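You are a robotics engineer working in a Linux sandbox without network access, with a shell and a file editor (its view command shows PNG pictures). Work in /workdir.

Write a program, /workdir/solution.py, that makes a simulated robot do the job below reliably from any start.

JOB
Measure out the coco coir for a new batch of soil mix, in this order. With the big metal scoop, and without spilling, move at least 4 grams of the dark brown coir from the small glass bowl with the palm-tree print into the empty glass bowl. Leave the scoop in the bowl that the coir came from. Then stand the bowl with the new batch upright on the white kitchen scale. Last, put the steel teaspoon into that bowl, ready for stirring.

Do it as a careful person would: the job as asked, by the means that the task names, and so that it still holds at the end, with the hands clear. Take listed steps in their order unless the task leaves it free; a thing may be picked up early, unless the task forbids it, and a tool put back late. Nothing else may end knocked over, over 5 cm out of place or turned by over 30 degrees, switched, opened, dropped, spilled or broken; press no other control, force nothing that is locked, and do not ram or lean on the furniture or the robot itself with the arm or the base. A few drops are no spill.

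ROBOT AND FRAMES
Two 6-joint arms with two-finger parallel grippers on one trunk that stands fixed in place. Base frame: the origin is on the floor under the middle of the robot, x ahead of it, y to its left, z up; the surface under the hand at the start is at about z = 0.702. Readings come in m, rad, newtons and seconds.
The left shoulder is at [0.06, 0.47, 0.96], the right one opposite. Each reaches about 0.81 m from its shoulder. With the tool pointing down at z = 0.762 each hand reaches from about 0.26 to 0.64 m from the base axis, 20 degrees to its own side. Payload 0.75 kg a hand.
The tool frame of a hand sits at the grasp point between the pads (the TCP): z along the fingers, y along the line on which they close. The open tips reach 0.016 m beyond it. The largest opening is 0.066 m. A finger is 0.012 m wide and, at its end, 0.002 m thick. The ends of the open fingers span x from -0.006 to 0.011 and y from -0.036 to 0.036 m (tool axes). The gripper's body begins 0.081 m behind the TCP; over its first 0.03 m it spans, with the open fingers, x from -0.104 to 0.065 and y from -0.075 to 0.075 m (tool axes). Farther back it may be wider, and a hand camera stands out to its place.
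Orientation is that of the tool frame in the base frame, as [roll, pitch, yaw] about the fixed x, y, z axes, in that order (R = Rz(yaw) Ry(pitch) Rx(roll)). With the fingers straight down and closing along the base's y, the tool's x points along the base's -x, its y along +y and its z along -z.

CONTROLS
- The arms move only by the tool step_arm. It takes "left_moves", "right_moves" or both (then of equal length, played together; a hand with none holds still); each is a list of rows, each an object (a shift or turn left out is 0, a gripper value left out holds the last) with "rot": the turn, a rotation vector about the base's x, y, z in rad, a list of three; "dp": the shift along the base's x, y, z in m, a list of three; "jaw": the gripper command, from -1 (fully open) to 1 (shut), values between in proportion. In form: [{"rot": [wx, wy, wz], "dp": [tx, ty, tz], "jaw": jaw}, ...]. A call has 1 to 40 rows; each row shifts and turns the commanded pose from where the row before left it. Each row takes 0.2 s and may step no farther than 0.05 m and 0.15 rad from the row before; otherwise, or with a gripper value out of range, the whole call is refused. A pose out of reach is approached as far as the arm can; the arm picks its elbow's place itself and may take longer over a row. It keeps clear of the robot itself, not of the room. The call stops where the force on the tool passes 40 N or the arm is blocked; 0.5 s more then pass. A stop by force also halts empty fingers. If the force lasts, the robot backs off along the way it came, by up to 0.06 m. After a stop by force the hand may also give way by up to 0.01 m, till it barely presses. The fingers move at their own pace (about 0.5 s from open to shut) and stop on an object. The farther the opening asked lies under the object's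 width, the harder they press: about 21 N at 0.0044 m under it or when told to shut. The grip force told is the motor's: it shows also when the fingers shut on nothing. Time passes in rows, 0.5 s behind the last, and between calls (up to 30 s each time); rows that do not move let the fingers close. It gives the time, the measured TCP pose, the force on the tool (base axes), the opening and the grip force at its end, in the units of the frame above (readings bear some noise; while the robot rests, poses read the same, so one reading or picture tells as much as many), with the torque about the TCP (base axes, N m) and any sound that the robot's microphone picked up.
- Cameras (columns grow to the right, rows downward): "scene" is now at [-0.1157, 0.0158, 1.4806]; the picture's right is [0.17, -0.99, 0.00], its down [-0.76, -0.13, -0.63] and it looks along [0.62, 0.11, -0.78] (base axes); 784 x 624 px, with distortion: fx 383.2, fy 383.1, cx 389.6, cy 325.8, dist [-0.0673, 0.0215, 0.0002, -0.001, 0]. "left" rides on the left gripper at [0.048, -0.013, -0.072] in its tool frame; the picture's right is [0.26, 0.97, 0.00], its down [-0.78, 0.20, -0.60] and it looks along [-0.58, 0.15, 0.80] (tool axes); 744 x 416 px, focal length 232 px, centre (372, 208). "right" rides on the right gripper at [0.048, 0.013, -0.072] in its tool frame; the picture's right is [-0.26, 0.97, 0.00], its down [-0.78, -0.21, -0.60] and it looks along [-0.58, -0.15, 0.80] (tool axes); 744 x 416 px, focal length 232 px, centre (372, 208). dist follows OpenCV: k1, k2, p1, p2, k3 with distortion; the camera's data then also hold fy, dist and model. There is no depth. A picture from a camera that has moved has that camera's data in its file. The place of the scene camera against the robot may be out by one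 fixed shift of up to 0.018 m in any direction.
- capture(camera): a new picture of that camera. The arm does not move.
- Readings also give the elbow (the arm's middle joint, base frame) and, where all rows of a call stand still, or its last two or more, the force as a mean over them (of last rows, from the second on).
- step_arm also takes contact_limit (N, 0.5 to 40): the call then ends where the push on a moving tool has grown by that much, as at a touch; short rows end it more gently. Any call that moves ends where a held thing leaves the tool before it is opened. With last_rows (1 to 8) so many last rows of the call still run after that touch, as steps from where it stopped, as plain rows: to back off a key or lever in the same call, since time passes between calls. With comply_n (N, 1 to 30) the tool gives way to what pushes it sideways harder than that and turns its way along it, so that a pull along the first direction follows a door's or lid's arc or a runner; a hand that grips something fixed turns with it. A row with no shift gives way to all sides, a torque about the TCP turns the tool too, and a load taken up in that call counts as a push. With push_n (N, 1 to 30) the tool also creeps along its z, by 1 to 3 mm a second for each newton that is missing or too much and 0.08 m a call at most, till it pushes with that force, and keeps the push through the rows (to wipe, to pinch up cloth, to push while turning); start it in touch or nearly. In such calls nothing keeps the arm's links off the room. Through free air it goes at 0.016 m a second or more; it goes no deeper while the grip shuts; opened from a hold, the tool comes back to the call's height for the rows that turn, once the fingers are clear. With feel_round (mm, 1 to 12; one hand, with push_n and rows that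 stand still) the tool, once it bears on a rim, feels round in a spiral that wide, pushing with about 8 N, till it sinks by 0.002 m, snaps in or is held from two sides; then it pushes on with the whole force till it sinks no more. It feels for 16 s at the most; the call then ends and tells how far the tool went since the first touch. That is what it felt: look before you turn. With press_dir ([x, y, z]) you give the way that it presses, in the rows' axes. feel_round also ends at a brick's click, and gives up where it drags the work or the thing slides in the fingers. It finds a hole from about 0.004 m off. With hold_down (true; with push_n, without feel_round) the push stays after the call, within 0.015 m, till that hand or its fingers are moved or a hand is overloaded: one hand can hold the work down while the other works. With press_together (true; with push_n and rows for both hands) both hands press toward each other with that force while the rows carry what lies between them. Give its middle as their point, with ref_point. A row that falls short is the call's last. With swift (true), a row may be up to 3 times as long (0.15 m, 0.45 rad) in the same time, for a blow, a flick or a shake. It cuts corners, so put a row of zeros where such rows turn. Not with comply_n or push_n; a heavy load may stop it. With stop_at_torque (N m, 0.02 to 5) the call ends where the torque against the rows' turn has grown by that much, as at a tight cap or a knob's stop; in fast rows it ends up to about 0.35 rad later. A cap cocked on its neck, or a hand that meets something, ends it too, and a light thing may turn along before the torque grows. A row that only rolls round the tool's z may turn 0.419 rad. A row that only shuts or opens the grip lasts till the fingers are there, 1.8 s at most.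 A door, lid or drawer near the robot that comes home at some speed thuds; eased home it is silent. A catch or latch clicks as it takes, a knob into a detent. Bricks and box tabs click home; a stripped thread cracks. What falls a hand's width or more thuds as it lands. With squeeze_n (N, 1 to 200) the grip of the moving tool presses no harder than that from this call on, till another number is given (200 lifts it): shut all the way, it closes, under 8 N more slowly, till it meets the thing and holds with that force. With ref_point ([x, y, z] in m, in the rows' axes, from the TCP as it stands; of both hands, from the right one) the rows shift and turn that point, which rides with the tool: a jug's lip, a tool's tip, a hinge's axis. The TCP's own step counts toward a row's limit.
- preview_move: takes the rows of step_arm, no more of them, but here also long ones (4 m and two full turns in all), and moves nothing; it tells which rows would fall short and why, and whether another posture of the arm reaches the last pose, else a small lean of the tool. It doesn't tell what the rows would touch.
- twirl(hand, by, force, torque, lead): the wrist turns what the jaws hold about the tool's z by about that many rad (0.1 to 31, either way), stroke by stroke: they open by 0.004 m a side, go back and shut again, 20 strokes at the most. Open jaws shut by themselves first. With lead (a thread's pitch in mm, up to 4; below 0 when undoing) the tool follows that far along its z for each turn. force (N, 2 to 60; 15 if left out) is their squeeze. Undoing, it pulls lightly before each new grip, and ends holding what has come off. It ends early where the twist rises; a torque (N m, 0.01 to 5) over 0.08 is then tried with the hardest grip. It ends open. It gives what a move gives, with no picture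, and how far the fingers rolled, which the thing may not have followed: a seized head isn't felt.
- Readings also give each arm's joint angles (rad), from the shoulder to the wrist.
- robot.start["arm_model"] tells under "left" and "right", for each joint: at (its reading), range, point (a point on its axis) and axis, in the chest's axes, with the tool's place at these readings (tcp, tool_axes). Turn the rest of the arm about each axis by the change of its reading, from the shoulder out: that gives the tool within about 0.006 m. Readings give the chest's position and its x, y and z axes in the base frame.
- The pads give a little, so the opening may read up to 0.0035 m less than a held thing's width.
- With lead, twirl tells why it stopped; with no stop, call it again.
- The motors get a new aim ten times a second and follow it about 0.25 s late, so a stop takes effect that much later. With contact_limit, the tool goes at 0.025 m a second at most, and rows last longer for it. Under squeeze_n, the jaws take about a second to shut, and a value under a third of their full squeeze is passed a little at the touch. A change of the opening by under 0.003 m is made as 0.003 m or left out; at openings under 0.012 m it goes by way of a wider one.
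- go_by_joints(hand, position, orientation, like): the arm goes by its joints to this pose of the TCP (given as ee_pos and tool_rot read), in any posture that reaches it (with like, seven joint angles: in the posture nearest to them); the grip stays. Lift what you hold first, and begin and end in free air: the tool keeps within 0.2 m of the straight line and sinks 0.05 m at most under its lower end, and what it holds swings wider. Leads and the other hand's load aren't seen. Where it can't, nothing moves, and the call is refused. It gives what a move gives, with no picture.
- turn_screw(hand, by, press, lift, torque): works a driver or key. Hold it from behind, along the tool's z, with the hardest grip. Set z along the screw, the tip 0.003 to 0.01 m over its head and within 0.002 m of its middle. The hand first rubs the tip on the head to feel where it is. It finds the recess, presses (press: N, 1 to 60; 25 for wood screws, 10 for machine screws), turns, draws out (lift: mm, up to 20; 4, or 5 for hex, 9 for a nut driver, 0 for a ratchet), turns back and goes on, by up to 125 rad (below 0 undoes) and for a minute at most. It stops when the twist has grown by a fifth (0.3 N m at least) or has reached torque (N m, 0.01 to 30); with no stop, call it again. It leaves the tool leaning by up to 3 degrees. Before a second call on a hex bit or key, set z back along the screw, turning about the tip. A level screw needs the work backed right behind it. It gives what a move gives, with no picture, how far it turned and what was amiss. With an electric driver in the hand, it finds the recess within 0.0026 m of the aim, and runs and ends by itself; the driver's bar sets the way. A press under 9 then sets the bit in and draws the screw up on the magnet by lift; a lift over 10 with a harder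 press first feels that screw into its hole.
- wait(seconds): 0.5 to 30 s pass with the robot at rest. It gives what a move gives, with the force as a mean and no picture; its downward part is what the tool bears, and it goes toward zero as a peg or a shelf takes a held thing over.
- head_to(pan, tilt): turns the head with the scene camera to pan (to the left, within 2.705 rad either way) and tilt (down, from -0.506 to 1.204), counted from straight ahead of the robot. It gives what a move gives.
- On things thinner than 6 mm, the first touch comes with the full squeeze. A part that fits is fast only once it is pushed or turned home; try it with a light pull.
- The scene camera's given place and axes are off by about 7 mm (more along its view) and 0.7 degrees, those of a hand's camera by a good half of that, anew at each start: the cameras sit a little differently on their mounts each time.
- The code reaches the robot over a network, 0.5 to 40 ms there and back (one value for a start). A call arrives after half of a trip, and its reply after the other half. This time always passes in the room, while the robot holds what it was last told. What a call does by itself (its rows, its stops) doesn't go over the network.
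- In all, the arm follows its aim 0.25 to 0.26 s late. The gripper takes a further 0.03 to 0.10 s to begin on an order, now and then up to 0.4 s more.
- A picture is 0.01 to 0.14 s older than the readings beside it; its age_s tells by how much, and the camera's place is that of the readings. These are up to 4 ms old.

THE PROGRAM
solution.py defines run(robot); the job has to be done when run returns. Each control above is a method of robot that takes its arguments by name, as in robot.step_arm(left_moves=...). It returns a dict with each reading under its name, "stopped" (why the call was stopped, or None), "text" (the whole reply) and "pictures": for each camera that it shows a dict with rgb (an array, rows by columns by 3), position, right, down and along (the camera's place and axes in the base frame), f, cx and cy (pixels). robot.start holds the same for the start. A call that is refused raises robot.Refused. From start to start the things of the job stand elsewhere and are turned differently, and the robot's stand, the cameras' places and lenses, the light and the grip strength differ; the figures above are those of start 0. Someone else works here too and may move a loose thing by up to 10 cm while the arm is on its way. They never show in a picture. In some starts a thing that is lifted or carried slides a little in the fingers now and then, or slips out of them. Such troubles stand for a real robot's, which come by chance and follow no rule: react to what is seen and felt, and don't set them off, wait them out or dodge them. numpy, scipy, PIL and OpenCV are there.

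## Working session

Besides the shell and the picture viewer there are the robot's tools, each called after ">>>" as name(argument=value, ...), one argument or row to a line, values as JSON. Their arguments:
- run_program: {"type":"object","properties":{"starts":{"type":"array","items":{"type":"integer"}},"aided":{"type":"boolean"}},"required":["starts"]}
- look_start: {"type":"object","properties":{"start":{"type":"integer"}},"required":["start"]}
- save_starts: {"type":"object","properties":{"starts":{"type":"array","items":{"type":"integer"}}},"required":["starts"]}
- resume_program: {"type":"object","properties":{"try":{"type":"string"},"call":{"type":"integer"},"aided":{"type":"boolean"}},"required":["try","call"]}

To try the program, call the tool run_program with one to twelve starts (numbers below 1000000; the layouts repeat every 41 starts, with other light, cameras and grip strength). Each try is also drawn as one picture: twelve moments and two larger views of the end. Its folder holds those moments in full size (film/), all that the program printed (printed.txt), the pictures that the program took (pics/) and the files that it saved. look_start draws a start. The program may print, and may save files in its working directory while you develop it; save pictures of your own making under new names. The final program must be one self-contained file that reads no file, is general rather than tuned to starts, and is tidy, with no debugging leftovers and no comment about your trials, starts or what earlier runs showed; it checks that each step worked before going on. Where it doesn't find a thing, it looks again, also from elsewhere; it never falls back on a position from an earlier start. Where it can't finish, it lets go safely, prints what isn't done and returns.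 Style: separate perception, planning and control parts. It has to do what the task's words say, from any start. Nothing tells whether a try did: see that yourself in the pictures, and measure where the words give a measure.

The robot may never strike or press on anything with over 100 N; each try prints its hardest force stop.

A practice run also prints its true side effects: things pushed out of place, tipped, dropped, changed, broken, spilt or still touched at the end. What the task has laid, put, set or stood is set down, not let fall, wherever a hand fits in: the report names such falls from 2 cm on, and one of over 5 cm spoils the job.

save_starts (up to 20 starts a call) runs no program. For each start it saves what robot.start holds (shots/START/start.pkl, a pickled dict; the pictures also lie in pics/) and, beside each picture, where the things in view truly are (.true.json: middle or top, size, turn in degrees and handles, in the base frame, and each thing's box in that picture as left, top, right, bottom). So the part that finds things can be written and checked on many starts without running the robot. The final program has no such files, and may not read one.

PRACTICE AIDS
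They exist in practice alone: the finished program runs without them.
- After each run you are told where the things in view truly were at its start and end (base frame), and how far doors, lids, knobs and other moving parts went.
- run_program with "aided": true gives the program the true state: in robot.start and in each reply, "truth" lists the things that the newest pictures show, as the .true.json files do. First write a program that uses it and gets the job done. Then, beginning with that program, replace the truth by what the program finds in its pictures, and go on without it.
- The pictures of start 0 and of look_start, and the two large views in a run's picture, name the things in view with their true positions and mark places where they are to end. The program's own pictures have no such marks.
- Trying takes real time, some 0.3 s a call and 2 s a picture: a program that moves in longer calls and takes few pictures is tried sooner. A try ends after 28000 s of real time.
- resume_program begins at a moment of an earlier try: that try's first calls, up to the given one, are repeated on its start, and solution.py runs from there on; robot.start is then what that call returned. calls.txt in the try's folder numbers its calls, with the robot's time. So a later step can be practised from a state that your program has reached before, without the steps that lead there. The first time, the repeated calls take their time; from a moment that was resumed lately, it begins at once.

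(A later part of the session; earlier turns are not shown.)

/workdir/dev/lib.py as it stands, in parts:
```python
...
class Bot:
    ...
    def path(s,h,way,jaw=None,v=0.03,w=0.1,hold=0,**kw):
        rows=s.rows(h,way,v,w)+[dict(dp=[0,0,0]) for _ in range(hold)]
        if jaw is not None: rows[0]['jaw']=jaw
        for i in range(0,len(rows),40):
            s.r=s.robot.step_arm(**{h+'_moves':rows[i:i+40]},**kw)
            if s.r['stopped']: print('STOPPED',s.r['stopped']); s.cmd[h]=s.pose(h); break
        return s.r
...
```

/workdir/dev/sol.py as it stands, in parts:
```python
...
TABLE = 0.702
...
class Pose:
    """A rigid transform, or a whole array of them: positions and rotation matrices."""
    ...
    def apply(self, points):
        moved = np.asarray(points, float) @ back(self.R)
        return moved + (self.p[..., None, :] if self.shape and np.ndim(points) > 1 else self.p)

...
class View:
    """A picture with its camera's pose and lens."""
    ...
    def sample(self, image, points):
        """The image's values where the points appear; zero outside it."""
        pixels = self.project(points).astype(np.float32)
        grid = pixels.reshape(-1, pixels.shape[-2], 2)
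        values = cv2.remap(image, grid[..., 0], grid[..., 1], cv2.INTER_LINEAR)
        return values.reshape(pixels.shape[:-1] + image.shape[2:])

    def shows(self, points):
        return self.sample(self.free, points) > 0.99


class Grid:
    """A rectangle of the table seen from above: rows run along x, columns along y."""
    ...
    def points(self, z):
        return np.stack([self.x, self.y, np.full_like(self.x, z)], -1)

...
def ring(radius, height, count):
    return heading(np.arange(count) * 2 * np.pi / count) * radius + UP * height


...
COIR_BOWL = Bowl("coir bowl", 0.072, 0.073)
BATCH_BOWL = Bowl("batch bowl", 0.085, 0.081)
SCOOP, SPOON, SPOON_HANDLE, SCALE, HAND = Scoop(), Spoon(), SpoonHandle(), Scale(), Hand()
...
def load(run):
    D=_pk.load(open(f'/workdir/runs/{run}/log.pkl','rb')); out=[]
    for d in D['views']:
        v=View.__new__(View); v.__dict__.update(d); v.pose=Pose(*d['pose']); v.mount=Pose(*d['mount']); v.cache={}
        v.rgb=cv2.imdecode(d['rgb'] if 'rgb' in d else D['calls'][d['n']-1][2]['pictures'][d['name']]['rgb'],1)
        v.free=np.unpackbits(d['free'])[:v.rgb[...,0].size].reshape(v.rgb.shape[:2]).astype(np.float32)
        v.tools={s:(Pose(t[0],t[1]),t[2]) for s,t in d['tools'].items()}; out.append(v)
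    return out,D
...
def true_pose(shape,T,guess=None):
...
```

```bash
cd /workdir; cat src/60_job.py
```

```text
# =============================================================================
# The job
# =============================================================================

SIGHT = {SCOOP: 0.24, SPOON: 0.22, COIR_BOWL: 0.25, BATCH_BOWL: 0.27, SCALE: 0.32}
GRIPPED = {SCOOP: (0.009, 0.026), BATCH_BOWL: (0.001, 0.012), SPOON: (0.001, 0.012)}
GRAMS_ASKED = 4.0
NUDGE = 0.009
ROUNDS = 12


class Worker:
    """One arm with its planner: it travels, looks, grips, carries and lets go."""

    def __init__(self, rig, side, other_side, world):
        self.rig, self.arm, self.world = rig, rig.arms[side], world
        self.plan = Planner(self.arm, rig.arms[other_side], world)
        self.mate = self.held = self.hold = self.meant_hold = self.origin = None

    def park(self):
        if self.held is None and np.abs(self.arm.target() - PARKED).max() > 0.25:
            self.arm.glide(self.plan.route(PARKED))

    def travel(self, tool):
        """Go to a pose by a free way."""
        self.mate.park()
        load = None if self.held is None else carried(self.held, self.hold)
        self.arm.glide(self.plan.route(self.arm.inverse(tool), load, (self.held,)))
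        self.note_load()

    def slide(self, tools, step=0.012, turn=0.07, **options):
        """Go straight from pose to pose."""
        self.mate.park()
        path = self.arm.inverse(in_steps(Pose.chain(self.arm.forward(self.arm.target()), tools), step, turn))
        if self.arm.room(path[1:]).min() < -0.1 or np.abs(np.diff(path, axis=0)).max() > 0.8:
            raise Trouble(f"the {self.arm.side} arm can't follow its way")
        self.arm.follow(path[1:], **options)
        self.note_load()

    def carry(self, poses, step=0.012, turn=0.07):
        self.slide(poses @ self.hold, step, turn)

    def grips(self):
        """Whether the fingers stand as far apart as the held thing is thick."""
        by_wall = self.held is SCOOP and self.hold.p[0] > 0
        least, most = (-1, 0.008) if by_wall else GRIPPED[self.held]
        return least <= self.arm.opening() <= most

    def note_load(self):
        if self.held is not None:
            self.world.poses[self.held] = self.arm.pose() @ self.hold.inv()
            if not self.grips():
                raise Trouble(f"the {self.held.name} isn't in the fingers")

    def look(self, slack=0.002):
        """A picture by the hand's camera; with little slack, what it shows is placed as this hand sees it."""
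        view = self.rig.look(self.arm.side)
        view.slack[:2] = slack
        return view

    def release(self):
        shape, self.held = self.held, None
        self.arm.grip(0.8 * GAPE)
        self.slide(closing_in(shape, self.arm.forward(self.arm.target()))[0])

    def withdraw(self):
        """After a mishap: let go of what isn't gripped any more, and rise clear of the work."""
        if self.held is not None:
            self.world.poses[self.held] = self.arm.pose() @ self.hold.inv()
            self.held = self.held if self.grips() else None
        if self.held is None and self.arm.opening() < 0.7 * GAPE:
            self.arm.grip(GAPE)
        tool = self.arm.pose()
        lowest = tool.p if self.held is None else (tool @ self.hold.inv()).apply(self.held.MIDDLE)
        if lowest[2] < TABLE + 0.12 and self.held is not BATCH_BOWL:
            clear = tool if self.held else tool.shifted(-0.02 * tool.R[:, 2])
            self.slide(Pose.chain(clear, clear.shifted(UP * min(TABLE + 0.13 - lowest[2], 0.08))))
            self.arm.settle()

    def put_back(self):
        """Set the held thing down where it was taken from."""
        self.travel(self.origin.shifted(UP * 0.04) @ self.hold)
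        self.carry(self.origin, 0.005)
        self.release()


class Job:
    """The steps in their order. Each looks first, tells whether its result is there, and else works toward it."""

    def __init__(self, robot):
        self.rig, self.world = Rig(robot), World()
        self.poses = self.world.poses
        self.right, self.left = self.workers = [Worker(self.rig, *sides, self.world) for sides in (SIDES, SIDES[::-1])]
        self.right.mate, self.left.mate = self.left, self.right
        self.sweeps = self.loads = 0

    # ---- Looking

    def sweep(self):
        """Pictures of the whole table by the free hands and the head; each time from other places."""
        postures = SURVEY_POSTURES + np.array([0.12, -0.1, 0, 0, 0, 0.5]) * np.sin(2.0 * self.sweeps)
        self.sweeps += 1
        views = []
        for worker in self.workers:
            worker.mate.park()
            for joints in postures[worker.plan.tightness(postures, FULL_OPENING, None, ())[0] > 0.02]:
                if not worker.held:
                    worker.arm.glide(worker.plan.route(joints), 0.045, 0.14)
                    views.append(worker.look())
            worker.park()
        return views + [self.rig.look("scene")]

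    def survey(self):
        """Look over the table from many sides, calibrate by that, and find the things."""
        for arm in self.rig.arms.values():
            arm.glide([PARKED], 0.045, 0.14)
        self.rig.aim_head(0.0, 0.85)
        views = self.sweep()
        calibrate(self.rig, views)
        self.poses.clear()
        for shape in (SCALE, BATCH_BOWL, COIR_BOWL, SCOOP, SPOON):
            pose = find(shape, self.poses, views)
            if pose is None:
                raise Trouble(f"the {shape.name} can't be found")
            self.poses[shape] = pose
        self.world.clutter = Clutter(self.poses, views)
        return True

    def observe(self, shape, farther=0.0, toward=None, earlier=()):
        """A picture of a thing by a free hand's camera, from another side than the earlier ones."""
        points, eyes = self.poses[shape].apply(shape.outline(UP)[0][::4]), [view.pose.p for view in earlier]
        options = [(*worker.plan.view(points, SIGHT[shape] + farther, toward, eyes), worker)
                   for worker in self.workers if not worker.held]
        best, = cheapest(np.array([option[0] for option in options]), "no camera can get a view")
        _, tool, worker = options[best]
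        worker.travel(tool)
        if worker.arm.opening() < FULL_OPENING - 0.005:
            worker.arm.grip(FULL_OPENING)
        return worker.look()

    def note(self, shape, views):
        """Note where the pictures show a resting thing. Tells whether they show it."""
        pose = locate(shape, self.poses, views)
        if pose is not None:
            self.poses[shape] = pose
        return pose is not None

    def search(self, shape):
        """Look for a lost thing all over the table."""
        pose = find(shape, self.poses, self.sweep())
        if pose is not None:
            self.poses[shape] = pose

    def inspect(self, shape):
        """Look at a resting thing from close by; from farther off and then all over the table if it isn't found."""
        views = []
        for farther in (0.0, 0.0, 0.08, 0.08, 0.15, 0.15):
            views.append(self.observe(shape, farther, earlier=views))
            if len(views) > 1:
                latest = views[-3:] + [self.rig.look("scene")]
                if self.note(shape, latest):
                    return latest
        self.search(shape)
        raise Trouble(f"the {shape.name} isn't where it was last seen")

    def stayed(self, shape, views):
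        """Whether a thing is about where it was last seen."""
        before = self.poses[shape]
        if not self.note(shape, views):
            self.inspect(shape)
        distance, angle = before.gap(self.poses[shape])
        return distance < 0.012 and angle < 0.2

    def check_hold(self, worker, target):
        """Measure how the held thing sits in the fingers. Returns pictures of the target beside it."""
        shape, pose = worker.held, self.poses[worker.held]
        aside = np.cross(UP, pose.R[:, 0]) if shape is SCOOP else np.zeros(3)
        aside *= np.sign(aside @ (pose.p - worker.mate.arm.kin.shoulder))
        views = [self.observe(shape, toward=aside - UP)]
        views.append(self.observe(target, earlier=views))
        worker.mate.park()
        views += [worker.look(0.0005), self.rig.look("scene")]
        if shape is not SPOON:
            pose = in_hand(shape, worker.arm.pose() @ worker.hold.inv(), worker.arm.pose(), views)
            if pose is None:
                raise Trouble(f"the {shape.name} isn't seen in the hand")
            worker.hold = pose.inv() @ worker.arm.pose()
        worker.note_load()
        if shape is SCOOP:
            for view in views:
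                view.hide(pose.apply(shape.hull))
        return views

    def lies_in(self, shape, bowl):
        return holds_tip(bowl, self.poses[bowl], shape, self.poses[shape])

    def grams_in_batch(self):
        view = self.observe(BATCH_BOWL)
        self.stayed(BATCH_BOWL, [view, self.rig.look("scene")])
        return coir_grams(self.poses[BATCH_BOWL], view)

    # ---- Handling

    def grasp(self, worker, shape, hold, askew=Pose()):
        """Close in on a thing and grip it, unless it has been moved meanwhile."""
        gape = gape_for(askew)
        ahead = np.array([NUDGE * (shape is SCOOP and hold.p[0] < 0), 0, 0])
        landing = askew @ hold.shifted(-ahead)
        worker.arm.grip(gape)
        worker.travel(closing_in(shape, self.poses[shape] @ landing, gape)[0])
        hovering = worker.arm.target()
        if not self.stayed(shape, [worker.look(0.0003), self.rig.look("scene")]) or (hovering != worker.arm.target()).any():
            raise Trouble(f"the {shape.name} isn't where it was")
        course = closing_in(shape, self.poses[shape] @ landing, gape)
        self.world.failed_grips.append(self.poses[shape] @ askew @ hold)
        worker.slide(course[1])
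        worker.arm.settle()
        worker.slide(course[2], 0.008, contact_limit=25)
        if ahead.any():
            worker.arm.grip(0.7 * gape)
            worker.slide(course[2].shifted(self.poses[shape].R @ ahead * 1.3), 0.006)
        worker.arm.grip(0.0)
        worker.origin = self.poses[shape] @ askew
        worker.held, worker.hold, worker.meant_hold = shape, worker.origin.inv() @ worker.arm.pose(), hold
        worker.note_load()
        self.world.failed_grips.pop()

    def take(self, workers, shape, use_of):
        """Pick up a utensil with a hold that serves for its use, or else lay it where such a hold can be had."""
        side, hold, askew, way = plan_pick([worker.plan for worker in workers], shape, use_of)
        worker = self.workers[SIDES.index(side)]
        self.grasp(worker, shape, hold, askew)
        if way is None:
            worker.carry(worker.origin.shifted(UP * 0.03))
        else:
            worker.carry(way[1:-1])
            worker.arm.settle()
            worker.carry(way[-1], 0.008)
            worker.release()

    def line_up(self, worker, target, approach):
        """Approach a target till it and the hold are seen to be as planned. Returns the rest of the way."""
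        for _ in range(4):
            way = approach()
            hold, way = worker.hold, self.poses[target].inv() @ way
            if self.stayed(target, self.check_hold(worker, target)) and hold.gap(worker.hold)[1] < 0.2:
                way = self.poses[target] @ way
                worker.carry(way[0], 0.008, 0.04)
                worker.arm.settle()
                return way[1:]
        raise Trouble(f"the {worker.held.name} can't be lined up with the {target.name}")

    def poise(self, ways_of):
        """Bring the scoop over a bowl, to the start of the best of its ways there; between the bowls it is kept level."""
        worker = self.right
        ways, cost = ways_of(worker.hold)
        if self.world.scoop_over_bowls():
            ferry, way = worker.plan.joining(ways, cost, worker.hold)
            worker.carry(ferry[1:], 0.008, 0.04)
        else:
            way = ways[cheapest(cost, "the scoop can't be brought over the bowl")]
            worker.travel(way[0] @ worker.hold)
        return way

    def move_load(self):
        """One stroke through the coir, one pour, and back over the coir bowl."""
        worker = self.right
        stroke = self.line_up(worker, COIR_BOWL, partial(self.poise, worker.plan.strokes))
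        worker.carry(stroke[:5], 0.01, 0.07)
        worker.carry(stroke[5:], 0.005, 0.04)
        pour = self.line_up(worker, BATCH_BOWL, partial(self.poise, worker.plan.pours))
        poised = self.poses[SCOOP]
        self.loads += 1
        worker.carry(pour, 0.006, 0.05)
        self.rig.robot.wait(seconds=1.0)
        worker.carry(Pose.chain(pour[::-1], poised), 0.012, 0.1)
        self.poise(worker.plan.strokes)

    def lay_scoop(self, next_hold=None):
        """Lay the held scoop into the coir bowl."""
        worker = self.right
        beddings = partial(worker.plan.beddings, next_hold=next_hold)
        worker.carry(self.line_up(worker, COIR_BOWL, partial(self.poise, beddings)), 0.007, 0.06)
        worker.release()

    def bring_bowl(self):
        """Carry the batch bowl, upright, to just over the scale's pan."""
        worker, held = self.left, self.poses[BATCH_BOWL]
        upright = Pose(held.p, rot_z(bearing(held.R[:, 0])))
        ways, cost = worker.plan.bowl_ways(BATCH_BOWL, upright, worker.hold, self.poses[SCALE].apply(SCALE.PAN))
        way = ways[cheapest(cost, "the batch bowl can't be brought to the scale")]
        worker.carry(way[1:-1])
        return way[-2:]

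    def bring_spoon(self, worker):
        ways, cost = worker.plan.spoon_ways(worker.hold)
        way = ways[cheapest(cost, "the teaspoon can't be brought into the batch bowl")]
        worker.travel(way[0] @ worker.hold)
        return way

    # ---- The steps

    def fill(self):
        if self.loads and self.grams_in_batch() > GRAMS_ASKED * (1.75 if self.loads < 4 else 1.3):
            return True
        if not self.right.held:
            self.inspect(SCOOP)
            self.take([self.right], SCOOP, Planner.scoop_use)
        if self.right.held:
            try:
                self.move_load()
            except NoWay:
                self.lay_scoop(self.right.meant_hold)
        return False

    def leave_scoop(self):
        worker = self.right
        if not worker.held:
            self.note(COIR_BOWL, self.inspect(SCOOP))
            if self.lies_in(SCOOP, COIR_BOWL):
                return True
            self.take([worker], SCOOP, Planner.scoop_use)
        if worker.held:
            self.lay_scoop()
        return False

    def weigh(self):
        worker = self.left
        if not worker.held:
            self.stayed(SCALE, self.inspect(BATCH_BOWL))
            pan = self.poses[SCALE].apply(SCALE.PAN)
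            if np.linalg.norm(self.poses[BATCH_BOWL].p - pan) < 0.025:
                return True
            self.grasp(worker, BATCH_BOWL, worker.plan.bowl_grip(BATCH_BOWL, pan))
            worker.carry(worker.origin.shifted(UP * 0.045), 0.008)
            worker.arm.settle()
        self.note(SCALE, self.check_hold(worker, SCALE))
        standing = self.line_up(worker, SCALE, self.bring_bowl)[-1]
        worker.carry(standing.shifted(UP * -0.008), 0.004)
        worker.release()
        return False

    def add_spoon(self):
        if not any(worker.held for worker in self.workers):
            self.note(BATCH_BOWL, self.inspect(SPOON))
            if self.lies_in(SPOON, BATCH_BOWL):
                return True
            self.take(self.workers, SPOON, Planner.spoon_use)
        for worker in self.workers:
            if worker.held:
                worker.carry(self.line_up(worker, BATCH_BOWL, partial(self.bring_spoon, worker)), 0.008)
                worker.release()
        return False

    def attempt(self, action):
        """The action's result, or the trouble that it ran into."""
        try:
            return action()
        except (Trouble, self.rig.robot.Refused) as trouble:
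            return trouble

    def achieve(self, step):
        """Work at a step till its result is seen. Returns what kept it from being done, if anything."""
        problem = "its result isn't seen"
        for _ in range(ROUNDS):
            outcome = self.attempt(step)
            if outcome is True:
                return None
            if outcome:
                problem = outcome
                for worker in self.workers:
                    self.attempt(worker.withdraw)
        return problem

    def work(self):
        steps = [("finding the things", self.survey), ("moving the coir into the empty bowl", self.fill),
                 ("leaving the scoop in the coir bowl", self.leave_scoop),
                 ("standing the batch on the scale", self.weigh), ("putting the teaspoon in", self.add_spoon)]
        for k, (_, step) in enumerate(steps):
            problem = self.achieve(step)
            if problem:
                print(f"Stopped, since {problem}. Not done: {'; '.join(name for name, _ in steps[k:])}.")
                break
        if self.right.held is SCOOP and self.world.scoop_over_bowls():
            self.attempt(self.lay_scoop)
        for worker in self.workers:
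            if worker.held:
                self.attempt(worker.put_back)
            self.attempt(worker.park)


def run(robot):
    Job(robot).work()
```

```bash
cd /workdir; cat dev/build.sh dev/truth.py dev/trace.py dev/rp.py; tail -40 dev/sol.py | head -5; cat dev/ed.py; ls dev
```

```text
#!/bin/bash
# [REPLAY="run,n"] build.sh [experiment files]  -> solution.py ; also dev/sol.py for offline use
cd /workdir
R=None; [ -n "$REPLAY" ] && R="('${REPLAY%,*}',${REPLAY#*,})"
{ cat src/*.py dev/harness.py; echo "REPLAY=$R"; [ -n "$1" ] && cat "$@"; } > dev/sol.py
if [ -n "$1" ]; then cp dev/sol.py solution.py; else cat src/*.py > solution.py; fi
python3 -m py_compile solution.py
# truth in place of perception
NAMES={SCOOP:'flour scoop',SPOON:'teaspoon',SCALE:'kitchen scale',COIR_BOWL:'small palm-print bowl',BATCH_BOWL:'medium palm-print bowl'}
def true_pose(shape,T,guess=None):
    t=T[NAMES[shape]]; c=np.array(t['centre']); yaw=np.radians(t['yaw'])
    if shape is SCOOP:
        if t['tilt']<4: return Pose(np.r_[c[:2],c[2]+0.001],rot_z(yaw+np.pi))@Pose([-0.02,0,0],rot_x(np.radians(-10.2)))
        d=unit(c-t['handles'][0]); R=rot_z(bearing(d))@rot_y(-np.arcsin(d[2])+0.06)
        return Pose(c,R)@Pose([-0.02,0,0.001])
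    if shape is SPOON and t['tilt']>10 and t.get('handles'):
        d=unit(c-t['handles'][0]); return Pose(c,rot_z(bearing(d))@rot_y(-np.arcsin(d[2])))@Pose([0,0,-0.007])
    if shape is SPOON: return Pose(c-UP*0.007,rot_z(yaw))
    if shape is SCALE: return Pose(np.r_[c[:2],TABLE],rot_z(yaw+np.pi/2))
    return Pose(np.r_[c[:2],t['foot_top_z'][0]],np.eye(3) if guess is None else rot_z(bearing(guess.R[:,0])))
# logging around the job
def _fmt(T): return 'None' if T is None else f"{np.round(T.p*1000).astype(int)} ypr{np.round(Rotation.from_matrix(T.R).as_euler('ZYX',degrees=True)).astype(int)}"
def _traced(cls,name,after=None):
    f=getattr(cls,name)
    def g(self,*a,**k):
        rob=self.rig.robot; sh=[x.name for x in a if hasattr(x,'name')]
        P(f"[{rob.n} v{len(VIEWS)} t{self.rig.reading['clock']:.0f}]",name,*sh)
        r=f(self,*a,**k)
        if after: after(self,r,*a)
        return r
    setattr(cls,name,g)
def _held(job,r,w,*a):
    t=job.rig.robot.truth.get(NAMES[w.held]); P('   held',w.held.name,'open',round(w.arm.opening(),4),'F',np.round(w.arm.read('contact_force'),0),'hold',_fmt(w.hold),(t['centre'],t['tilt']) if t else '')
for _n in ('survey','inspect','take','move_load','fill','leave_scoop','weigh','add_spoon'): _traced(Job,_n)
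_traced(Job,'grams_in_batch',lambda job,r:(P('   grams',r),print(f'g={r:.1f}',end=' ')))
_attempt=Job.attempt
def _att(s,a):
    r=_attempt(s,a)
    if isinstance(r,Exception): P('   TROUBLE',s.rig.robot.n,r); print('T:',s.rig.robot.n,str(r)[:70])
    return r
Job.attempt=_att
_traced(Job,'grasp',lambda job,r,w,sh,hold,*a:P('   ->',w.arm.side,'open',w.arm.opening(),'planned',_fmt(hold),'err',(w.hold.p-hold.p)*1000)); _traced(Job,'check_hold',_held); _traced(Worker,'release')
FITS=[]; _refine=refine; _last=[]
def refine(*a,**k):
    r=_refine(*a,**k); _last.append(r); return r
def _logged(name):
    f=globals()[name]
    def g(shape,*a):
        _last.clear(); views=a[-1]; before=a[0].get(shape) if isinstance(a[0],dict) else a[0]; t0=_time.process_time()
        args=[{s.name:(T.p,T.R) for s,T in x.items()} if isinstance(x,dict) else (x.p,x.R) for x in a[:-1]]
        r=f(shape,*a); ids=[VIEWS.index(v) for v in views]
        FITS.append((name,shape.name,args,ids,None if r is None else (r.p,r.R)))
        own=[e for p,e in _last if r is not None and np.linalg.norm(p.p-r.p)<1e-9]; far=[e for p,e in _last if len(e) and (r is None or np.linalg.norm(p.apply(shape.MIDDLE)-r.apply(shape.MIDDLE))>0.03)]
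        ev=lambda es:(lambda e:f'{e.mean():.2f}/{len(e)}')(max(es,key=lambda e:(e-0.15).sum())) if es else '-'
        mv='' if r is None or before is None else f"moved {np.round((r.apply(shape.MIDDLE)-before.apply(shape.MIDDLE))*1000).astype(int)} {np.degrees(before.gap(r)[1]):.0f}deg"
        P(f'   #{len(FITS)-1} {name} {shape.name} v{ids[0]}-{ids[-1]} {_fmt(r)} ev {ev(own)} other {ev(far)} {mv} {_time.process_time()-t0:.1f}s')
        return r
    globals()[name]=g
for _n in ('find','locate','in_hand'): _logged(_n)
_take0=Spy._take
def _take(s,r):
    for t in r.get('truth') or []:
        o=s.truth.get(t['name'])
        if o and 'centre' in t and 'button' not in t['name'] and 'tumbler' not in t['name'] and (np.abs(np.array(o['centre'])-t['centre']).max()>0.003 or o.get('tilt')!=t.get('tilt')) and not any(w.held and NAMES[w.held]==t['name'] for w in (JOB[0].workers if JOB else [])):
            P('   MOVED',s.n+1,t['name'],o['centre'],o['yaw'],'->',t['centre'],t['yaw'],'tilt',t['tilt'])
    _take0(s,r)
Spy._take=_take
JOB=[]; _init=Job.__init__
def _job_init(s,robot): _init(s,robot); JOB[:]=[s]
Job.__init__=_job_init
_run=run
def run(robot):
    robot=Spy(robot,REPLAY)
    try: _run(robot)
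    except Exception: P(_tb.format_exc()); print(_tb.format_exc()[-400:])
    finally:
        import resource; P('peak MB',resource.getrusage(resource.RUSAGE_SELF).ru_maxrss//1024,'cpu',round(_time.process_time())); dump(robot,FITS)
import sys; sys.path.insert(0,'/workdir/dev')
from sol import *; import sol
def replay(run,n,quiet=True):
    if quiet: sol.P=lambda *a:None
    spy=Spy(None,(run,n)); job=Job(spy)
    try: job.work()
    except EndOfLog as e: print(e)
    return job
    r=_attempt(s,a)
    if isinstance(r,Exception): P('   TROUBLE',s.rig.robot.n,r); print('T:',s.rig.robot.n,str(r)[:70])
    return r
Job.attempt=_att
_traced(Job,'grasp',lambda job,r,w,sh,hold,*a:P('   ->',w.arm.side,'open',w.arm.opening(),'planned',_fmt(hold),'err',(w.hold.p-hold.p)*1000)); _traced(Job,'check_hold',_held); _traced(Worker,'release')
import re
G,S,C,K,P_,L,J=['/workdir/src/'+f for f in ('10_geometry.py','15_shapes.py','20_control.py','30_calibration.py','40_perception.py','50_planning.py','60_job.py')]
def sub(path,a,b,n=1):
    s=open(path).read(); assert s.count(a)>=1,(path,a); assert n==0 or s.count(a)==1,('many',a); open(path,'w').write(s.replace(a,b))
def between(path,a,b,new):
    s=open(path).read(); i=s.index(a); j=s.index(b,i) if b else len(s); open(path,'w').write(s[:i]+new+s[j:])
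__pycache__
build.sh
c1.py
cal.py
cal2.py
calls.py
common.py
d1.py
d2.py
d3.py
d4.py
design.py
disp.py
dry.py
dummy.py
e1.py
e2.py
e3.py
e4.py
e5.py
e6.py
ed.py
fitm.py
fitm0.py
fr.py
g1.py
g2.py
g3.py
g4.py
g5.py
g6.py
g7.py
harness.py
harness_old.py
holds.pkl
jl.py
lay.py
lib.py
mont.py
p1.py
p2.py
p3.py
p4.py
p5.py
p6.py
pl.py
rp.py
sfm.py
sol.py
src_0500
stub.py
summ.py
t0.py
t1.py
t2.py
t3.py
t4.py
t5.py
trace.py
track.pkl
truth.py
v1.py
v2.py
v3.py
v4.py
v5.py
vv.py
x1.py
z1.py
```

```bash
cd /workdir; cut -c1-200 runs/022_start15/out.txt | head -40; ls runs/022_start15 | head -20; ls runs/022_start15/pics | head -30
```

```text
[0 v0 t0] survey
   #0 find scale v0-16 [373 340 703] ypr[0 0 0] ev 0.52/819 other 0.26/821  2.0s
   #1 find batch bowl v0-16 None ev - other 0.39/869  1.9s
   TROUBLE 54 the batch bowl can't be found
[54 v17 t89] survey
   #2 find scale v17-33 [374 341 703] ypr[0 0 0] ev 0.56/736 other 0.31/652  1.7s
   #3 find batch bowl v17-33 None ev - other 0.44/891  1.4s
   TROUBLE 108 the batch bowl can't be found
[108 v34 t186] survey
   #4 find scale v34-50 [373 340 703] ypr[0 0 0] ev 0.55/755 other 0.28/767  1.7s
   #5 find batch bowl v34-50 [423 150 701] ypr[0 0 0] ev 0.42/808 other 0.09/39  1.6s
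   #6 find coir bowl v34-50 None ev - other 0.35/1091  1.4s
   TROUBLE 162 the coir bowl can't be found
[162 v51 t281] survey
   #7 find scale v51-67 [373 340 703] ypr[0 0 0] ev 0.53/822 other 0.26/774  1.9s
   #8 find batch bowl v51-67 None ev - other 0.41/877  1.6s
   TROUBLE 216 the batch bowl can't be found
[216 v68 t378] survey
   #9 find scale v68-84 [374 341 703] ypr[0 0 0] ev 0.56/745 other 0.28/756  1.9s
   #10 find batch bowl v68-84 None ev - other 0.43/879  1.4s
   TROUBLE 270 the batch bowl can't be found
[270 v85 t473] survey
   #11 find scale v85-101 [373 340 703] ypr[0 0 0] ev 0.53/786 other 0.26/817  1.8s
   #12 find batch bowl v85-101 None ev - other 0.41/830  1.5s
   TROUBLE 324 the batch bowl can't be found
[324 v102 t570] survey
   #13 find scale v102-118 [373 340 703] ypr[0 0 0] ev 0.53/788 other 0.26/819  1.9s
   #14 find batch bowl v102-118 None ev - other 0.40/824  1.5s
   TROUBLE 378 the batch bowl can't be found
[378 v119 t665] survey
   #15 find scale v119-135 [374 341 703] ypr[0 0 0] ev 0.56/735 other 0.31/653  1.7s
   #16 find batch bowl v119-135 None ev - other 0.43/876  1.3s
   TROUBLE 432 the batch bowl can't be found
[432 v136 t762] survey
   #17 find scale v136-152 [373 340 702] ypr[0 0 0] ev 0.53/826 other 0.26/780  1.6s
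   #18 find batch bowl v136-152 None ev - other 0.40/878  1.3s
   TROUBLE 486 the batch bowl can't be found
[486 v153 t857] survey
   #19 find scale v153-169 [373 340 703] ypr[0 0 0] ev 0.55/764 other 0.28/772  1.7s
   #20 find batch bowl v153-169 [423 150 701] ypr[0 0 0] ev 0.41/805 other 0.08/36  1.5s
calls.txt
film
film.png
log.pkl
out.txt
pics
printed.txt
solution.py
000_left.json
000_left.png
000_right.json
000_right.png
000_scene.json
000_scene.png
008_right.json
008_right.png
011_right.json
011_right.png
015_right.json
015_right.png
018_right.json
018_right.png
022_right.json
022_right.png
026_right.json
026_right.png
030_right.json
030_right.png
034_right.json
034_right.png
039_left.json
039_left.png
042_left.json
042_left.png
046_left.json
046_left.png
049_left.json
049_left.png
```

```bash
cd /workdir; cat dev/harness.py dev/mont.py dev/pl.py; python3 - <<'E'
import cv2,numpy as np
fs=['018_right','026_right','046_left','049_left']
ims=[cv2.imread(f'runs/022_start15/pics/{f}.png') for f in fs]
cv2.imwrite('view/a.png',np.vstack([np.hstack(ims[:2]),np.hstack(ims[2:])]))
E
```

```text
# ---------------- dev harness ----------------
import pickle as _pk, time as _time, os as _os, sys as _sys, traceback as _tb
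np.set_printoptions(suppress=True,precision=3,linewidth=200)
_F=open('out.txt','w') if __name__!='sol' else _sys.stdout
def P(*a): print(*a,file=_F,flush=True)
class EndOfLog(BaseException): pass
def _pack(r):
    r=dict(r)
    if r.get('pictures'): r['pictures']={k:dict(p,rgb=cv2.imencode('.png',p['rgb'],[16,1])[1]) for k,p in r['pictures'].items()}
    return r
def _unpack(r):
    r=dict(r)
    if r.get('pictures'): r['pictures']={k:dict(p,rgb=cv2.imdecode(p['rgb'],1)) for k,p in r['pictures'].items()}
    return r
def _flat(x):
    if isinstance(x,dict): return [v for k in sorted(x) for v in _flat(x[k])]
    if isinstance(x,(list,tuple,np.ndarray)): return [v for e in x for v in _flat(e)]
    return [float(x)] if isinstance(x,(int,float)) else [hash(x)%7]
class Spy:
    """Logs calls; with replay=(run,n) answers the first n calls from that run's log."""
    def __init__(s,robot,replay=None):
        s._r=robot; s.calls=[]; s.truth={}; s.n=0; s.queue=[]; s.warned=False
        s.Refused=robot.Refused if robot else type('Refused',(Exception,),{})
        if replay:
            D=_pk.load(open(f'/workdir/runs/{replay[0]}/log.pkl','rb')); s.start=_unpack(D['start']); s.queue=D['calls'][:replay[1]]
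        else: s.start=robot.start
        s._take(s.start)
    def _take(s,r):
        for t in r.get('truth') or []: s.truth[t['name']]=t
    def __getattr__(s,name):
        def g(**kw):
            if s.queue:
                n0,kw0,p=s.queue.pop(0)
                if n0!=name: raise EndOfLog(f'diverged at {s.n+1}: {n0} vs {name}')
                a,b=_flat(kw0),_flat(kw)
                if not s.warned and (len(a)!=len(b) or np.abs(np.array(a)-b).max()>2e-4): P('replay: other arguments at call',s.n+1); s.warned=True
                r=_unpack(p)
            elif s._r is None: raise EndOfLog('end of log')
            else:
                r=getattr(s._r,name)(**kw); p=_pack(r)
            s._take(r); s.n+=1; s.calls.append((name,kw,p))
            if r.get('stopped'): P('STOPPED',s.n,r['stopped'])
            return r
        return g
VIEWS=[]
_look=Rig.look
def _spy_look(self,name,*a,**k):
    v=_look(self,name,*a,**k); v.n=self.robot.n; v.free0=np.packbits(v.free>0.5); v.truth=dict(self.robot.truth); v.tools={s:(a.pose(),a.opening()) for s,a in self.arms.items()}; VIEWS.append(v)
    if len(VIEWS)>26: VIEWS[-27].rgb=VIEWS[-27].free=None
    return v
Rig.look=_spy_look
def dump(robot,fits=()):
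    def pack(v):
        d={k:x for k,x in v.__dict__.items() if k not in('cache','pose','mount','tools','rgb')}
        d['pose']=(v.pose.p,v.pose.R); d['mount']=(v.mount.p,v.mount.R); d['tools']={s:(t.p,t.R,o) for s,(t,o) in v.tools.items()}
        d['free']=v.free0; d.pop('free0'); return d
    _pk.dump(dict(views=[pack(v) for v in VIEWS],calls=robot.calls,fits=fits,start=_pack(robot.start)),open('log.pkl','wb'))
def load(run):
    D=_pk.load(open(f'/workdir/runs/{run}/log.pkl','rb')); out=[]
    for d in D['views']:
        v=View.__new__(View); v.__dict__.update(d); v.pose=Pose(*d['pose']); v.mount=Pose(*d['mount']); v.cache={}
        v.rgb=cv2.imdecode(d['rgb'] if 'rgb' in d else D['calls'][d['n']-1][2]['pictures'][d['name']]['rgb'],1)
        v.free=np.unpackbits(d['free'])[:v.rgb[...,0].size].reshape(v.rgb.shape[:2]).astype(np.float32)
        v.tools={s:(Pose(t[0],t[1]),t[2]) for s,t in d['tools'].items()}; out.append(v)
    return out,D
import sys, cv2, numpy as np
def montage(ims, cols, out, scale=1.0, labels=None):
    ims=[cv2.resize(i,None,fx=scale,fy=scale,interpolation=cv2.INTER_AREA if scale<1 else cv2.INTER_CUBIC) if scale!=1 else i.copy() for i in ims]
    h=max(i.shape[0] for i in ims); w=max(i.shape[1] for i in ims)
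    rows=(len(ims)+cols-1)//cols
    M=np.zeros((rows*h,cols*w,3),np.uint8)
    for k,i in enumerate(ims):
        if i.ndim==2: i=cv2.cvtColor(i,cv2.COLOR_GRAY2BGR)
        if labels is not None: cv2.putText(i,str(labels[k]),(3,14),0,0.5,(0,255,255),1)
        M[(k//cols)*h:(k//cols)*h+i.shape[0],(k%cols)*w:(k%cols)*w+i.shape[1]]=i
    cv2.imwrite(out,M)
if __name__=='__main__':
    out,cols,scale=sys.argv[1],int(sys.argv[2]),float(sys.argv[3])
    montage([cv2.imread(f) for f in sys.argv[4:]],cols,out,scale,[f.split('/')[-1] for f in sys.argv[4:]])
# perception lab: logged views with geometric masks
import sys,glob,time; sys.path.insert(0,'/workdir/dev')
from sol import *; import sol; from mont import montage; from z1 import crop
def views(run):
    V,D=load(run); kin={s:Kinematics(s,D['start']) for s in SIDES}
    for v in V:
        if not hasattr(v,'slack'):
            v.slack=np.full(3,0.002); v.free=np.ones(v.rgb.shape[:2],np.float32); cover=[];hulls=[]
            for s,(T,o) in v.tools.items():
                e,w,_=kin[s].links(kin[s].inverse(T)); cover+=[balls(np.linspace(kin[s].shoulder,e,8),0.045),balls(np.linspace(e,w,10),0.038)]
                if s==v.name: hulls=[(v.pose@v.mount.inv()).apply(c) for c in HAND.wedges(o+(0.012 if o<0.02 else 0))]
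                else: b=np.r_[HAND.fingers(o),HAND.BODY]; cover.append(balls(T.apply(b[:,:3]),b[:,3]))
            v.hide_robot(np.concatenate(cover)); [v.hide(h) for h in hulls]
        v.free=v.free.astype(np.float32)
    return V,D
def overlay(v,sh,T,size=300,pad=1.3):
    X=outline_from(sh,T,v.pose.p)[0]; s=v.shows(X)
    return crop(v,X[s] if s.sum()>10 else X,size,[(X[s],(255,0,0)),(X[~s],(0,0,255))],pad=pad)
```

View /workdir/view/a.png

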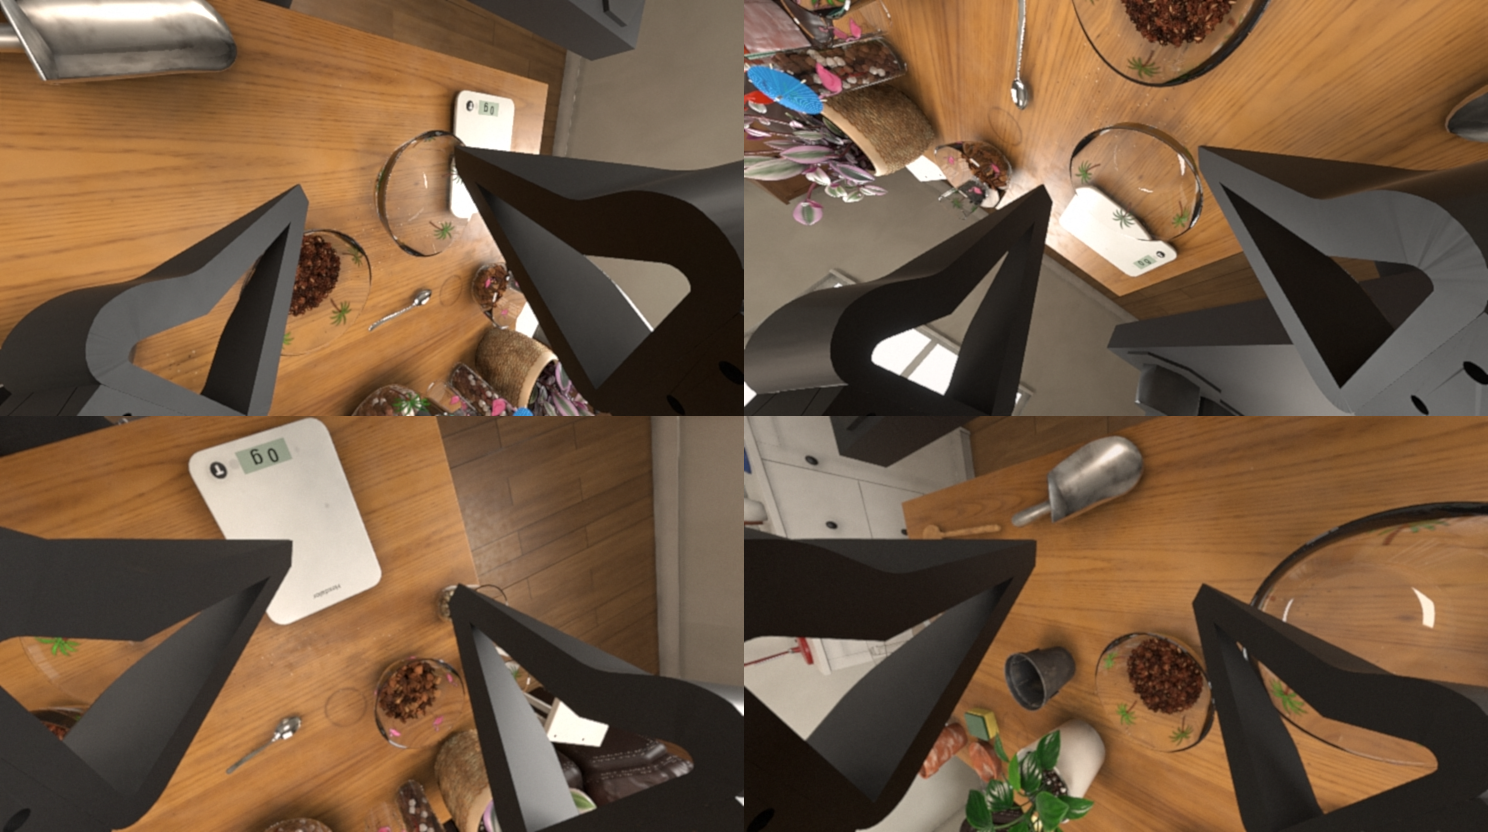

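```bash
cd /workdir; export OMP_NUM_THREADS=1 OPENBLAS_NUM_THREADS=1; dev/build.sh dev/truth.py dev/trace.py; ls shots | wc -l; cat > dev/w1.py <<'E'
import sys,glob,pickle; sys.path.insert(0,'/workdir/dev')
from sol import *
rows=[]
for d in sorted(glob.glob('/workdir/shots/*'),key=lambda s:int(s.split('/')[-1]) if s.split('/')[-1].isdigit() else -1):
    try: st=pickle.load(open(d+'/start.pkl','rb'))
    except Exception as e: continue
    out=[]
    for n in ('scene','right','left'):
        v=View(st['pictures'][n],n)
        pts=Grid(0.22,0.55,-0.4,0.35,0.005).points(TABLE)
        c=np.log(v.sample(v.rgb,pts)[v.shows(pts)].astype(float)+12)
        ok=(c[:,0]-c[:,2]>0.4)&(c[:,0]>np.log(70))
        c=c[ok]
        out+= [np.median(c[:,0]),np.median(c[:,1]-c[:,0]),np.median(c[:,2]-c[:,0]),ok.mean()]
    print(d.split('/')[-1].rjust(3),' | '.join(' '.join(f'{x:5.2f}' for x in out[k:k+4]) for k in (0,4,8)))
    rows.append(out)
rows=np.array(rows); print(rows.mean(0)); print(rows.std(0)); print(rows.min(0)); print(rows.max(0))
E
python3 dev/w1.py
```

```text
44
  0  4.94 -0.27 -0.69  0.66 |  5.20 -0.27 -0.68  0.72 |  5.17 -0.31 -0.75  0.61
  1  5.01 -0.30 -0.69  0.67 |  5.31 -0.27 -0.59  0.74 |  5.12 -0.25 -0.62  0.59
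  2  5.32 -0.24 -0.61  0.62 |  5.38 -0.25 -0.64  0.78 |  5.23 -0.24 -0.61  0.60
  3  5.29 -0.28 -0.61  0.68 |  5.25 -0.28 -0.63  0.72 |  5.38 -0.29 -0.68  0.65
  4  5.11 -0.26 -0.66  0.66 |  5.14 -0.27 -0.66  0.66 |  5.21 -0.25 -0.66  0.63
  5  5.33 -0.28 -0.64  0.69 |  5.23 -0.29 -0.63  0.72 |  5.38 -0.31 -0.69  0.61
  6  5.26 -0.29 -0.69  0.67 |  5.30 -0.29 -0.68  0.70 |  5.07 -0.29 -0.67  0.64
  7  5.24 -0.30 -0.70  0.71 |  5.22 -0.30 -0.69  0.70 |  5.28 -0.29 -0.70  0.63
  8  5.23 -0.29 -0.71  0.66 |  5.21 -0.30 -0.68  0.74 |  5.14 -0.29 -0.68  0.69
  9  5.17 -0.28 -0.71  0.68 |  5.11 -0.30 -0.73  0.72 |  5.15 -0.33 -0.79  0.68
 10  5.17 -0.31 -0.74  0.77 |  5.32 -0.28 -0.62  0.71 |  5.18 -0.27 -0.62  0.68
 11  5.22 -0.25 -0.59  0.69 |  5.42 -0.26 -0.54  0.77 |  5.29 -0.26 -0.60  0.65
 12  5.18 -0.26 -0.60  0.70 |  5.25 -0.27 -0.61  0.71 |  5.23 -0.25 -0.58  0.58
 13  5.10 -0.28 -0.65  0.67 |  5.16 -0.23 -0.57  0.65 |  5.04 -0.25 -0.65  0.59
 14  5.29 -0.26 -0.65  0.72 |  5.18 -0.27 -0.64  0.78 |  5.29 -0.28 -0.65  0.66
 15  5.15 -0.28 -0.69  0.77 |  5.33 -0.33 -0.77  0.82 |  5.23 -0.35 -0.82  0.72
 16  5.18 -0.28 -0.69  0.73 |  4.98 -0.29 -0.70  0.67 |  5.23 -0.31 -0.71  0.70
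 17  5.30 -0.23 -0.52  0.57 |  5.12 -0.25 -0.56  0.56 |  5.32 -0.31 -0.67  0.58
 18  4.93 -0.27 -0.65  0.72 |  5.23 -0.26 -0.63  0.77 |  5.19 -0.30 -0.72  0.64
 19  5.32 -0.29 -0.70  0.72 |  5.29 -0.30 -0.69  0.70 |  5.27 -0.31 -0.72  0.69
 20  5.15 -0.27 -0.61  0.64 |  5.16 -0.30 -0.66  0.73 |  5.20 -0.28 -0.68  0.60
 21  5.25 -0.28 -0.64  0.74 |  5.21 -0.29 -0.67  0.75 |  5.06 -0.28 -0.64  0.64
 22  5.11 -0.26 -0.64  0.74 |  5.08 -0.28 -0.71  0.76 |  4.97 -0.26 -0.66  0.65
 23  5.28 -0.24 -0.58  0.69 |  5.19 -0.26 -0.62  0.68 |  5.26 -0.28 -0.66  0.74
 24  5.12 -0.25 -0.61  0.63 |  5.16 -0.24 -0.58  0.70 |  5.20 -0.29 -0.66  0.70
 25  5.06 -0.26 -0.62  0.65 |  5.06 -0.25 -0.59  0.64 |  5.15 -0.29 -0.66  0.63
 26  5.25 -0.24 -0.61  0.64 |  5.24 -0.27 -0.60  0.74 |  5.09 -0.26 -0.63  0.67
 27  5.14 -0.25 -0.59  0.65 |  5.03 -0.23 -0.56  0.61 |  5.35 -0.28 -0.68  0.63
 28  5.10 -0.30 -0.68  0.70 |  5.10 -0.28 -0.63  0.68 |  5.21 -0.29 -0.67  0.62
 29  5.14 -0.27 -0.64  0.63 |  5.14 -0.26 -0.65  0.60 |  5.40 -0.30 -0.69  0.55
 30  5.20 -0.31 -0.67  0.74 |  5.25 -0.31 -0.73  0.78 |  5.09 -0.30 -0.71  0.69
 31  5.18 -0.23 -0.58  0.64 |  5.24 -0.29 -0.70  0.67 |  5.11 -0.29 -0.73  0.59
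 32  5.32 -0.23 -0.57  0.68 |  5.35 -0.31 -0.67  0.74 |  5.08 -0.29 -0.67  0.57
 33  5.19 -0.28 -0.64  0.66 |  5.11 -0.23 -0.58  0.67 |  5.13 -0.27 -0.60  0.59
 34  5.16 -0.30 -0.69  0.71 |  5.23 -0.30 -0.68  0.68 |  5.15 -0.28 -0.64  0.71
 35  5.20 -0.32 -0.70  0.73 |  5.17 -0.22 -0.55  0.61 |  5.12 -0.22 -0.54  0.52
 36  5.04 -0.29 -0.67  0.67 |  5.12 -0.28 -0.65  0.64 |  5.26 -0.31 -0.78  0.64
 37  5.11 -0.29 -0.69  0.72 |  5.28 -0.36 -0.80  0.82 |  5.23 -0.28 -0.69  0.63
 38  5.19 -0.30 -0.69  0.72 |  5.13 -0.25 -0.61  0.68 |  5.20 -0.29 -0.68  0.71
 39  5.23 -0.29 -0.70  0.70 |  5.26 -0.32 -0.74  0.74 |  5.11 -0.30 -0.72  0.64
 40  5.35 -0.26 -0.63  0.69 |  5.36 -0.27 -0.62  0.77 |  5.29 -0.25 -0.57  0.69
 41  5.21 -0.29 -0.63  0.70 |  5.18 -0.26 -0.61  0.73 |  5.14 -0.28 -0.62  0.68
 42  5.29 -0.27 -0.68  0.66 |  5.29 -0.29 -0.68  0.77 |  5.29 -0.31 -0.74  0.65
 43  5.25 -0.27 -0.55  0.58 |  5.15 -0.27 -0.58  0.71 |  5.23 -0.30 -0.63  0.63
[ 5.188 -0.274 -0.648  0.684  5.208 -0.277 -0.646  0.711  5.198 -0.284 -0.672  0.642]
[0.098 0.022 0.048 0.044 0.094 0.028 0.058 0.057 0.096 0.024 0.056 0.047]
[ 4.927 -0.323 -0.742  0.568  4.984 -0.364 -0.799  0.559  4.97  -0.345 -0.818  0.525]
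[ 5.352 -0.229 -0.523  0.774  5.416 -0.22  -0.542  0.824  5.398 -0.224 -0.543  0.741]
```

```bash
cd /workdir; export OMP_NUM_THREADS=1 OPENBLAS_NUM_THREADS=1; cat > dev/w2.py <<'E'
import sys,glob,pickle; sys.path.insert(0,'/workdir/dev')
from sol import *; import sol
def load17(run):
    D=pickle.load(open(f'/workdir/runs/{run}/log.pkl','rb')); out=[]
    for d in D['views'][:17]:
        v=View.__new__(View); v.__dict__.update(d); v.pose=Pose(*d['pose']); v.mount=Pose(*d['mount'])
        v.rgb=cv2.imdecode(d['rgb'] if 'rgb' in d else D['calls'][d['n']-1][2]['pictures'][d['name']]['rgb'],1)
        v.free=np.unpackbits(d['free'])[:v.rgb[...,0].size].reshape(v.rgb.shape[:2]).astype(np.float32); out.append(v)
    return out,D
if __name__=='__main__':
  for run in sorted(glob.glob('/workdir/runs/02[12]*')):
    run=run.split('/')[-1]
    try: V,D=load17(run)
    except Exception as e: print(run,e); continue
    T=V[-1].truth; s=run
    ch=[]
    for v in V:
        r,g,b=cv2.split(np.log(cv2.GaussianBlur(v.rgb.astype(np.float32),(0,0),0.6)+12)); ch.append((g-r,g-(r+b)/2))
    others=[(BATCH_BOWL,Pose([0.35,-0.45,TABLE])),(BATCH_BOWL,true_pose(SCALE,T)),(COIR_BOWL,Pose([*true_pose(SCOOP,T).p[:2],TABLE]))]
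    fl=[t for n,t in T.items() if 'flamingo' in n and 'bowl' in n]
    if fl: others.append((COIR_BOWL,Pose([*fl[0]['centre'][:2],TABLE])))
    for sh,pose in [(b,true_pose(b,T)) for b in (BATCH_BOWL,COIR_BOWL)]+others:
        wall=pose.apply(np.concatenate([ring(sh.radius*0.95,sh.height*l,60) for l in (0.62,0.7,0.78)]))
        a=np.concatenate([v.sample(c[0],wall)[v.shows(wall)] for v,c in zip(V,ch)]); b=np.concatenate([v.sample(c[1],wall)[v.shows(wall)] for v,c in zip(V,ch)])
        s+=' | '+' '.join(f'{100*x:2.0f}' for x in ((a>0.05).mean(),(b>0.2).mean(),(b>0.25).mean(),(b>0.3).mean()))
    print(s)
E
python3 dev/w2.py
```

```text
021_start2 |  9 13 11  9 |  8 14 10  9 |  0  0  0  0 |  4  0  0  0 |  0  0  0  0 |  0  0  0  0
021_start3 |  8 12 10  7 |  4 13  9  6 |  0  0  0  0 |  2  0  0  0 |  0  0  0  0 |  0  0  0  0
021_start4 [Errno 2] No such file or directory: '/workdir/runs/021_start4/log.pkl'
021_start5 [Errno 2] No such file or directory: '/workdir/runs/021_start5/log.pkl'
021_start6 [Errno 2] No such file or directory: '/workdir/runs/021_start6/log.pkl'
021_start8 |  9 12 11  9 |  8 14 11  8 |  0  0  0  0 |  2  0  0  0 |  0  0  0  0 |  0  0  0  0
022_start10 |  7 11  9  7 |  6 12  9  6 |  0  0  0  0 |  1  0  0  0 |  0  0  0  0 |  0  0  0  0
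022_start11 | 11 13 11  9 |  7 11  9  6 |  0  0  0  0 |  5  0  0  0 |  0  0  0  0 |  0  0  0  0
022_start15 |  4 10  7  6 |  3 12  8  6 |  0  0  0  0 |  0  0  0  0 |  0  0  0  0 |  0  0  0  0
022_start18 |  8 10  8  6 |  5 13 10  7 |  0  0  0  0 |  4  0  0  0 |  0  0  0  0 |  0  0  0  0
022_start4 | 11 15 13 10 | 10 17 13 11 |  0  0  0  0 |  4  0  0  0 |  0  0  0  0 |  0  0  0  0
022_start5 |  6 10  7  6 |  5 11  8  6 |  0  0  0  0 |  1  0  0  0 |  0  0  0  0 |  0  0  0  0
022_start8 |  9 12 10  9 |  8 13 11  8 |  0  0  0  0 |  2  0  0  0 |  0  0  0  0 |  0  0  0  0
022_start9 | 10 14 12 11 |  6 14 11  9 |  0  0  0  0 |  2  0  0  0 |  0  0  0  0 |  0  0  0  0
```

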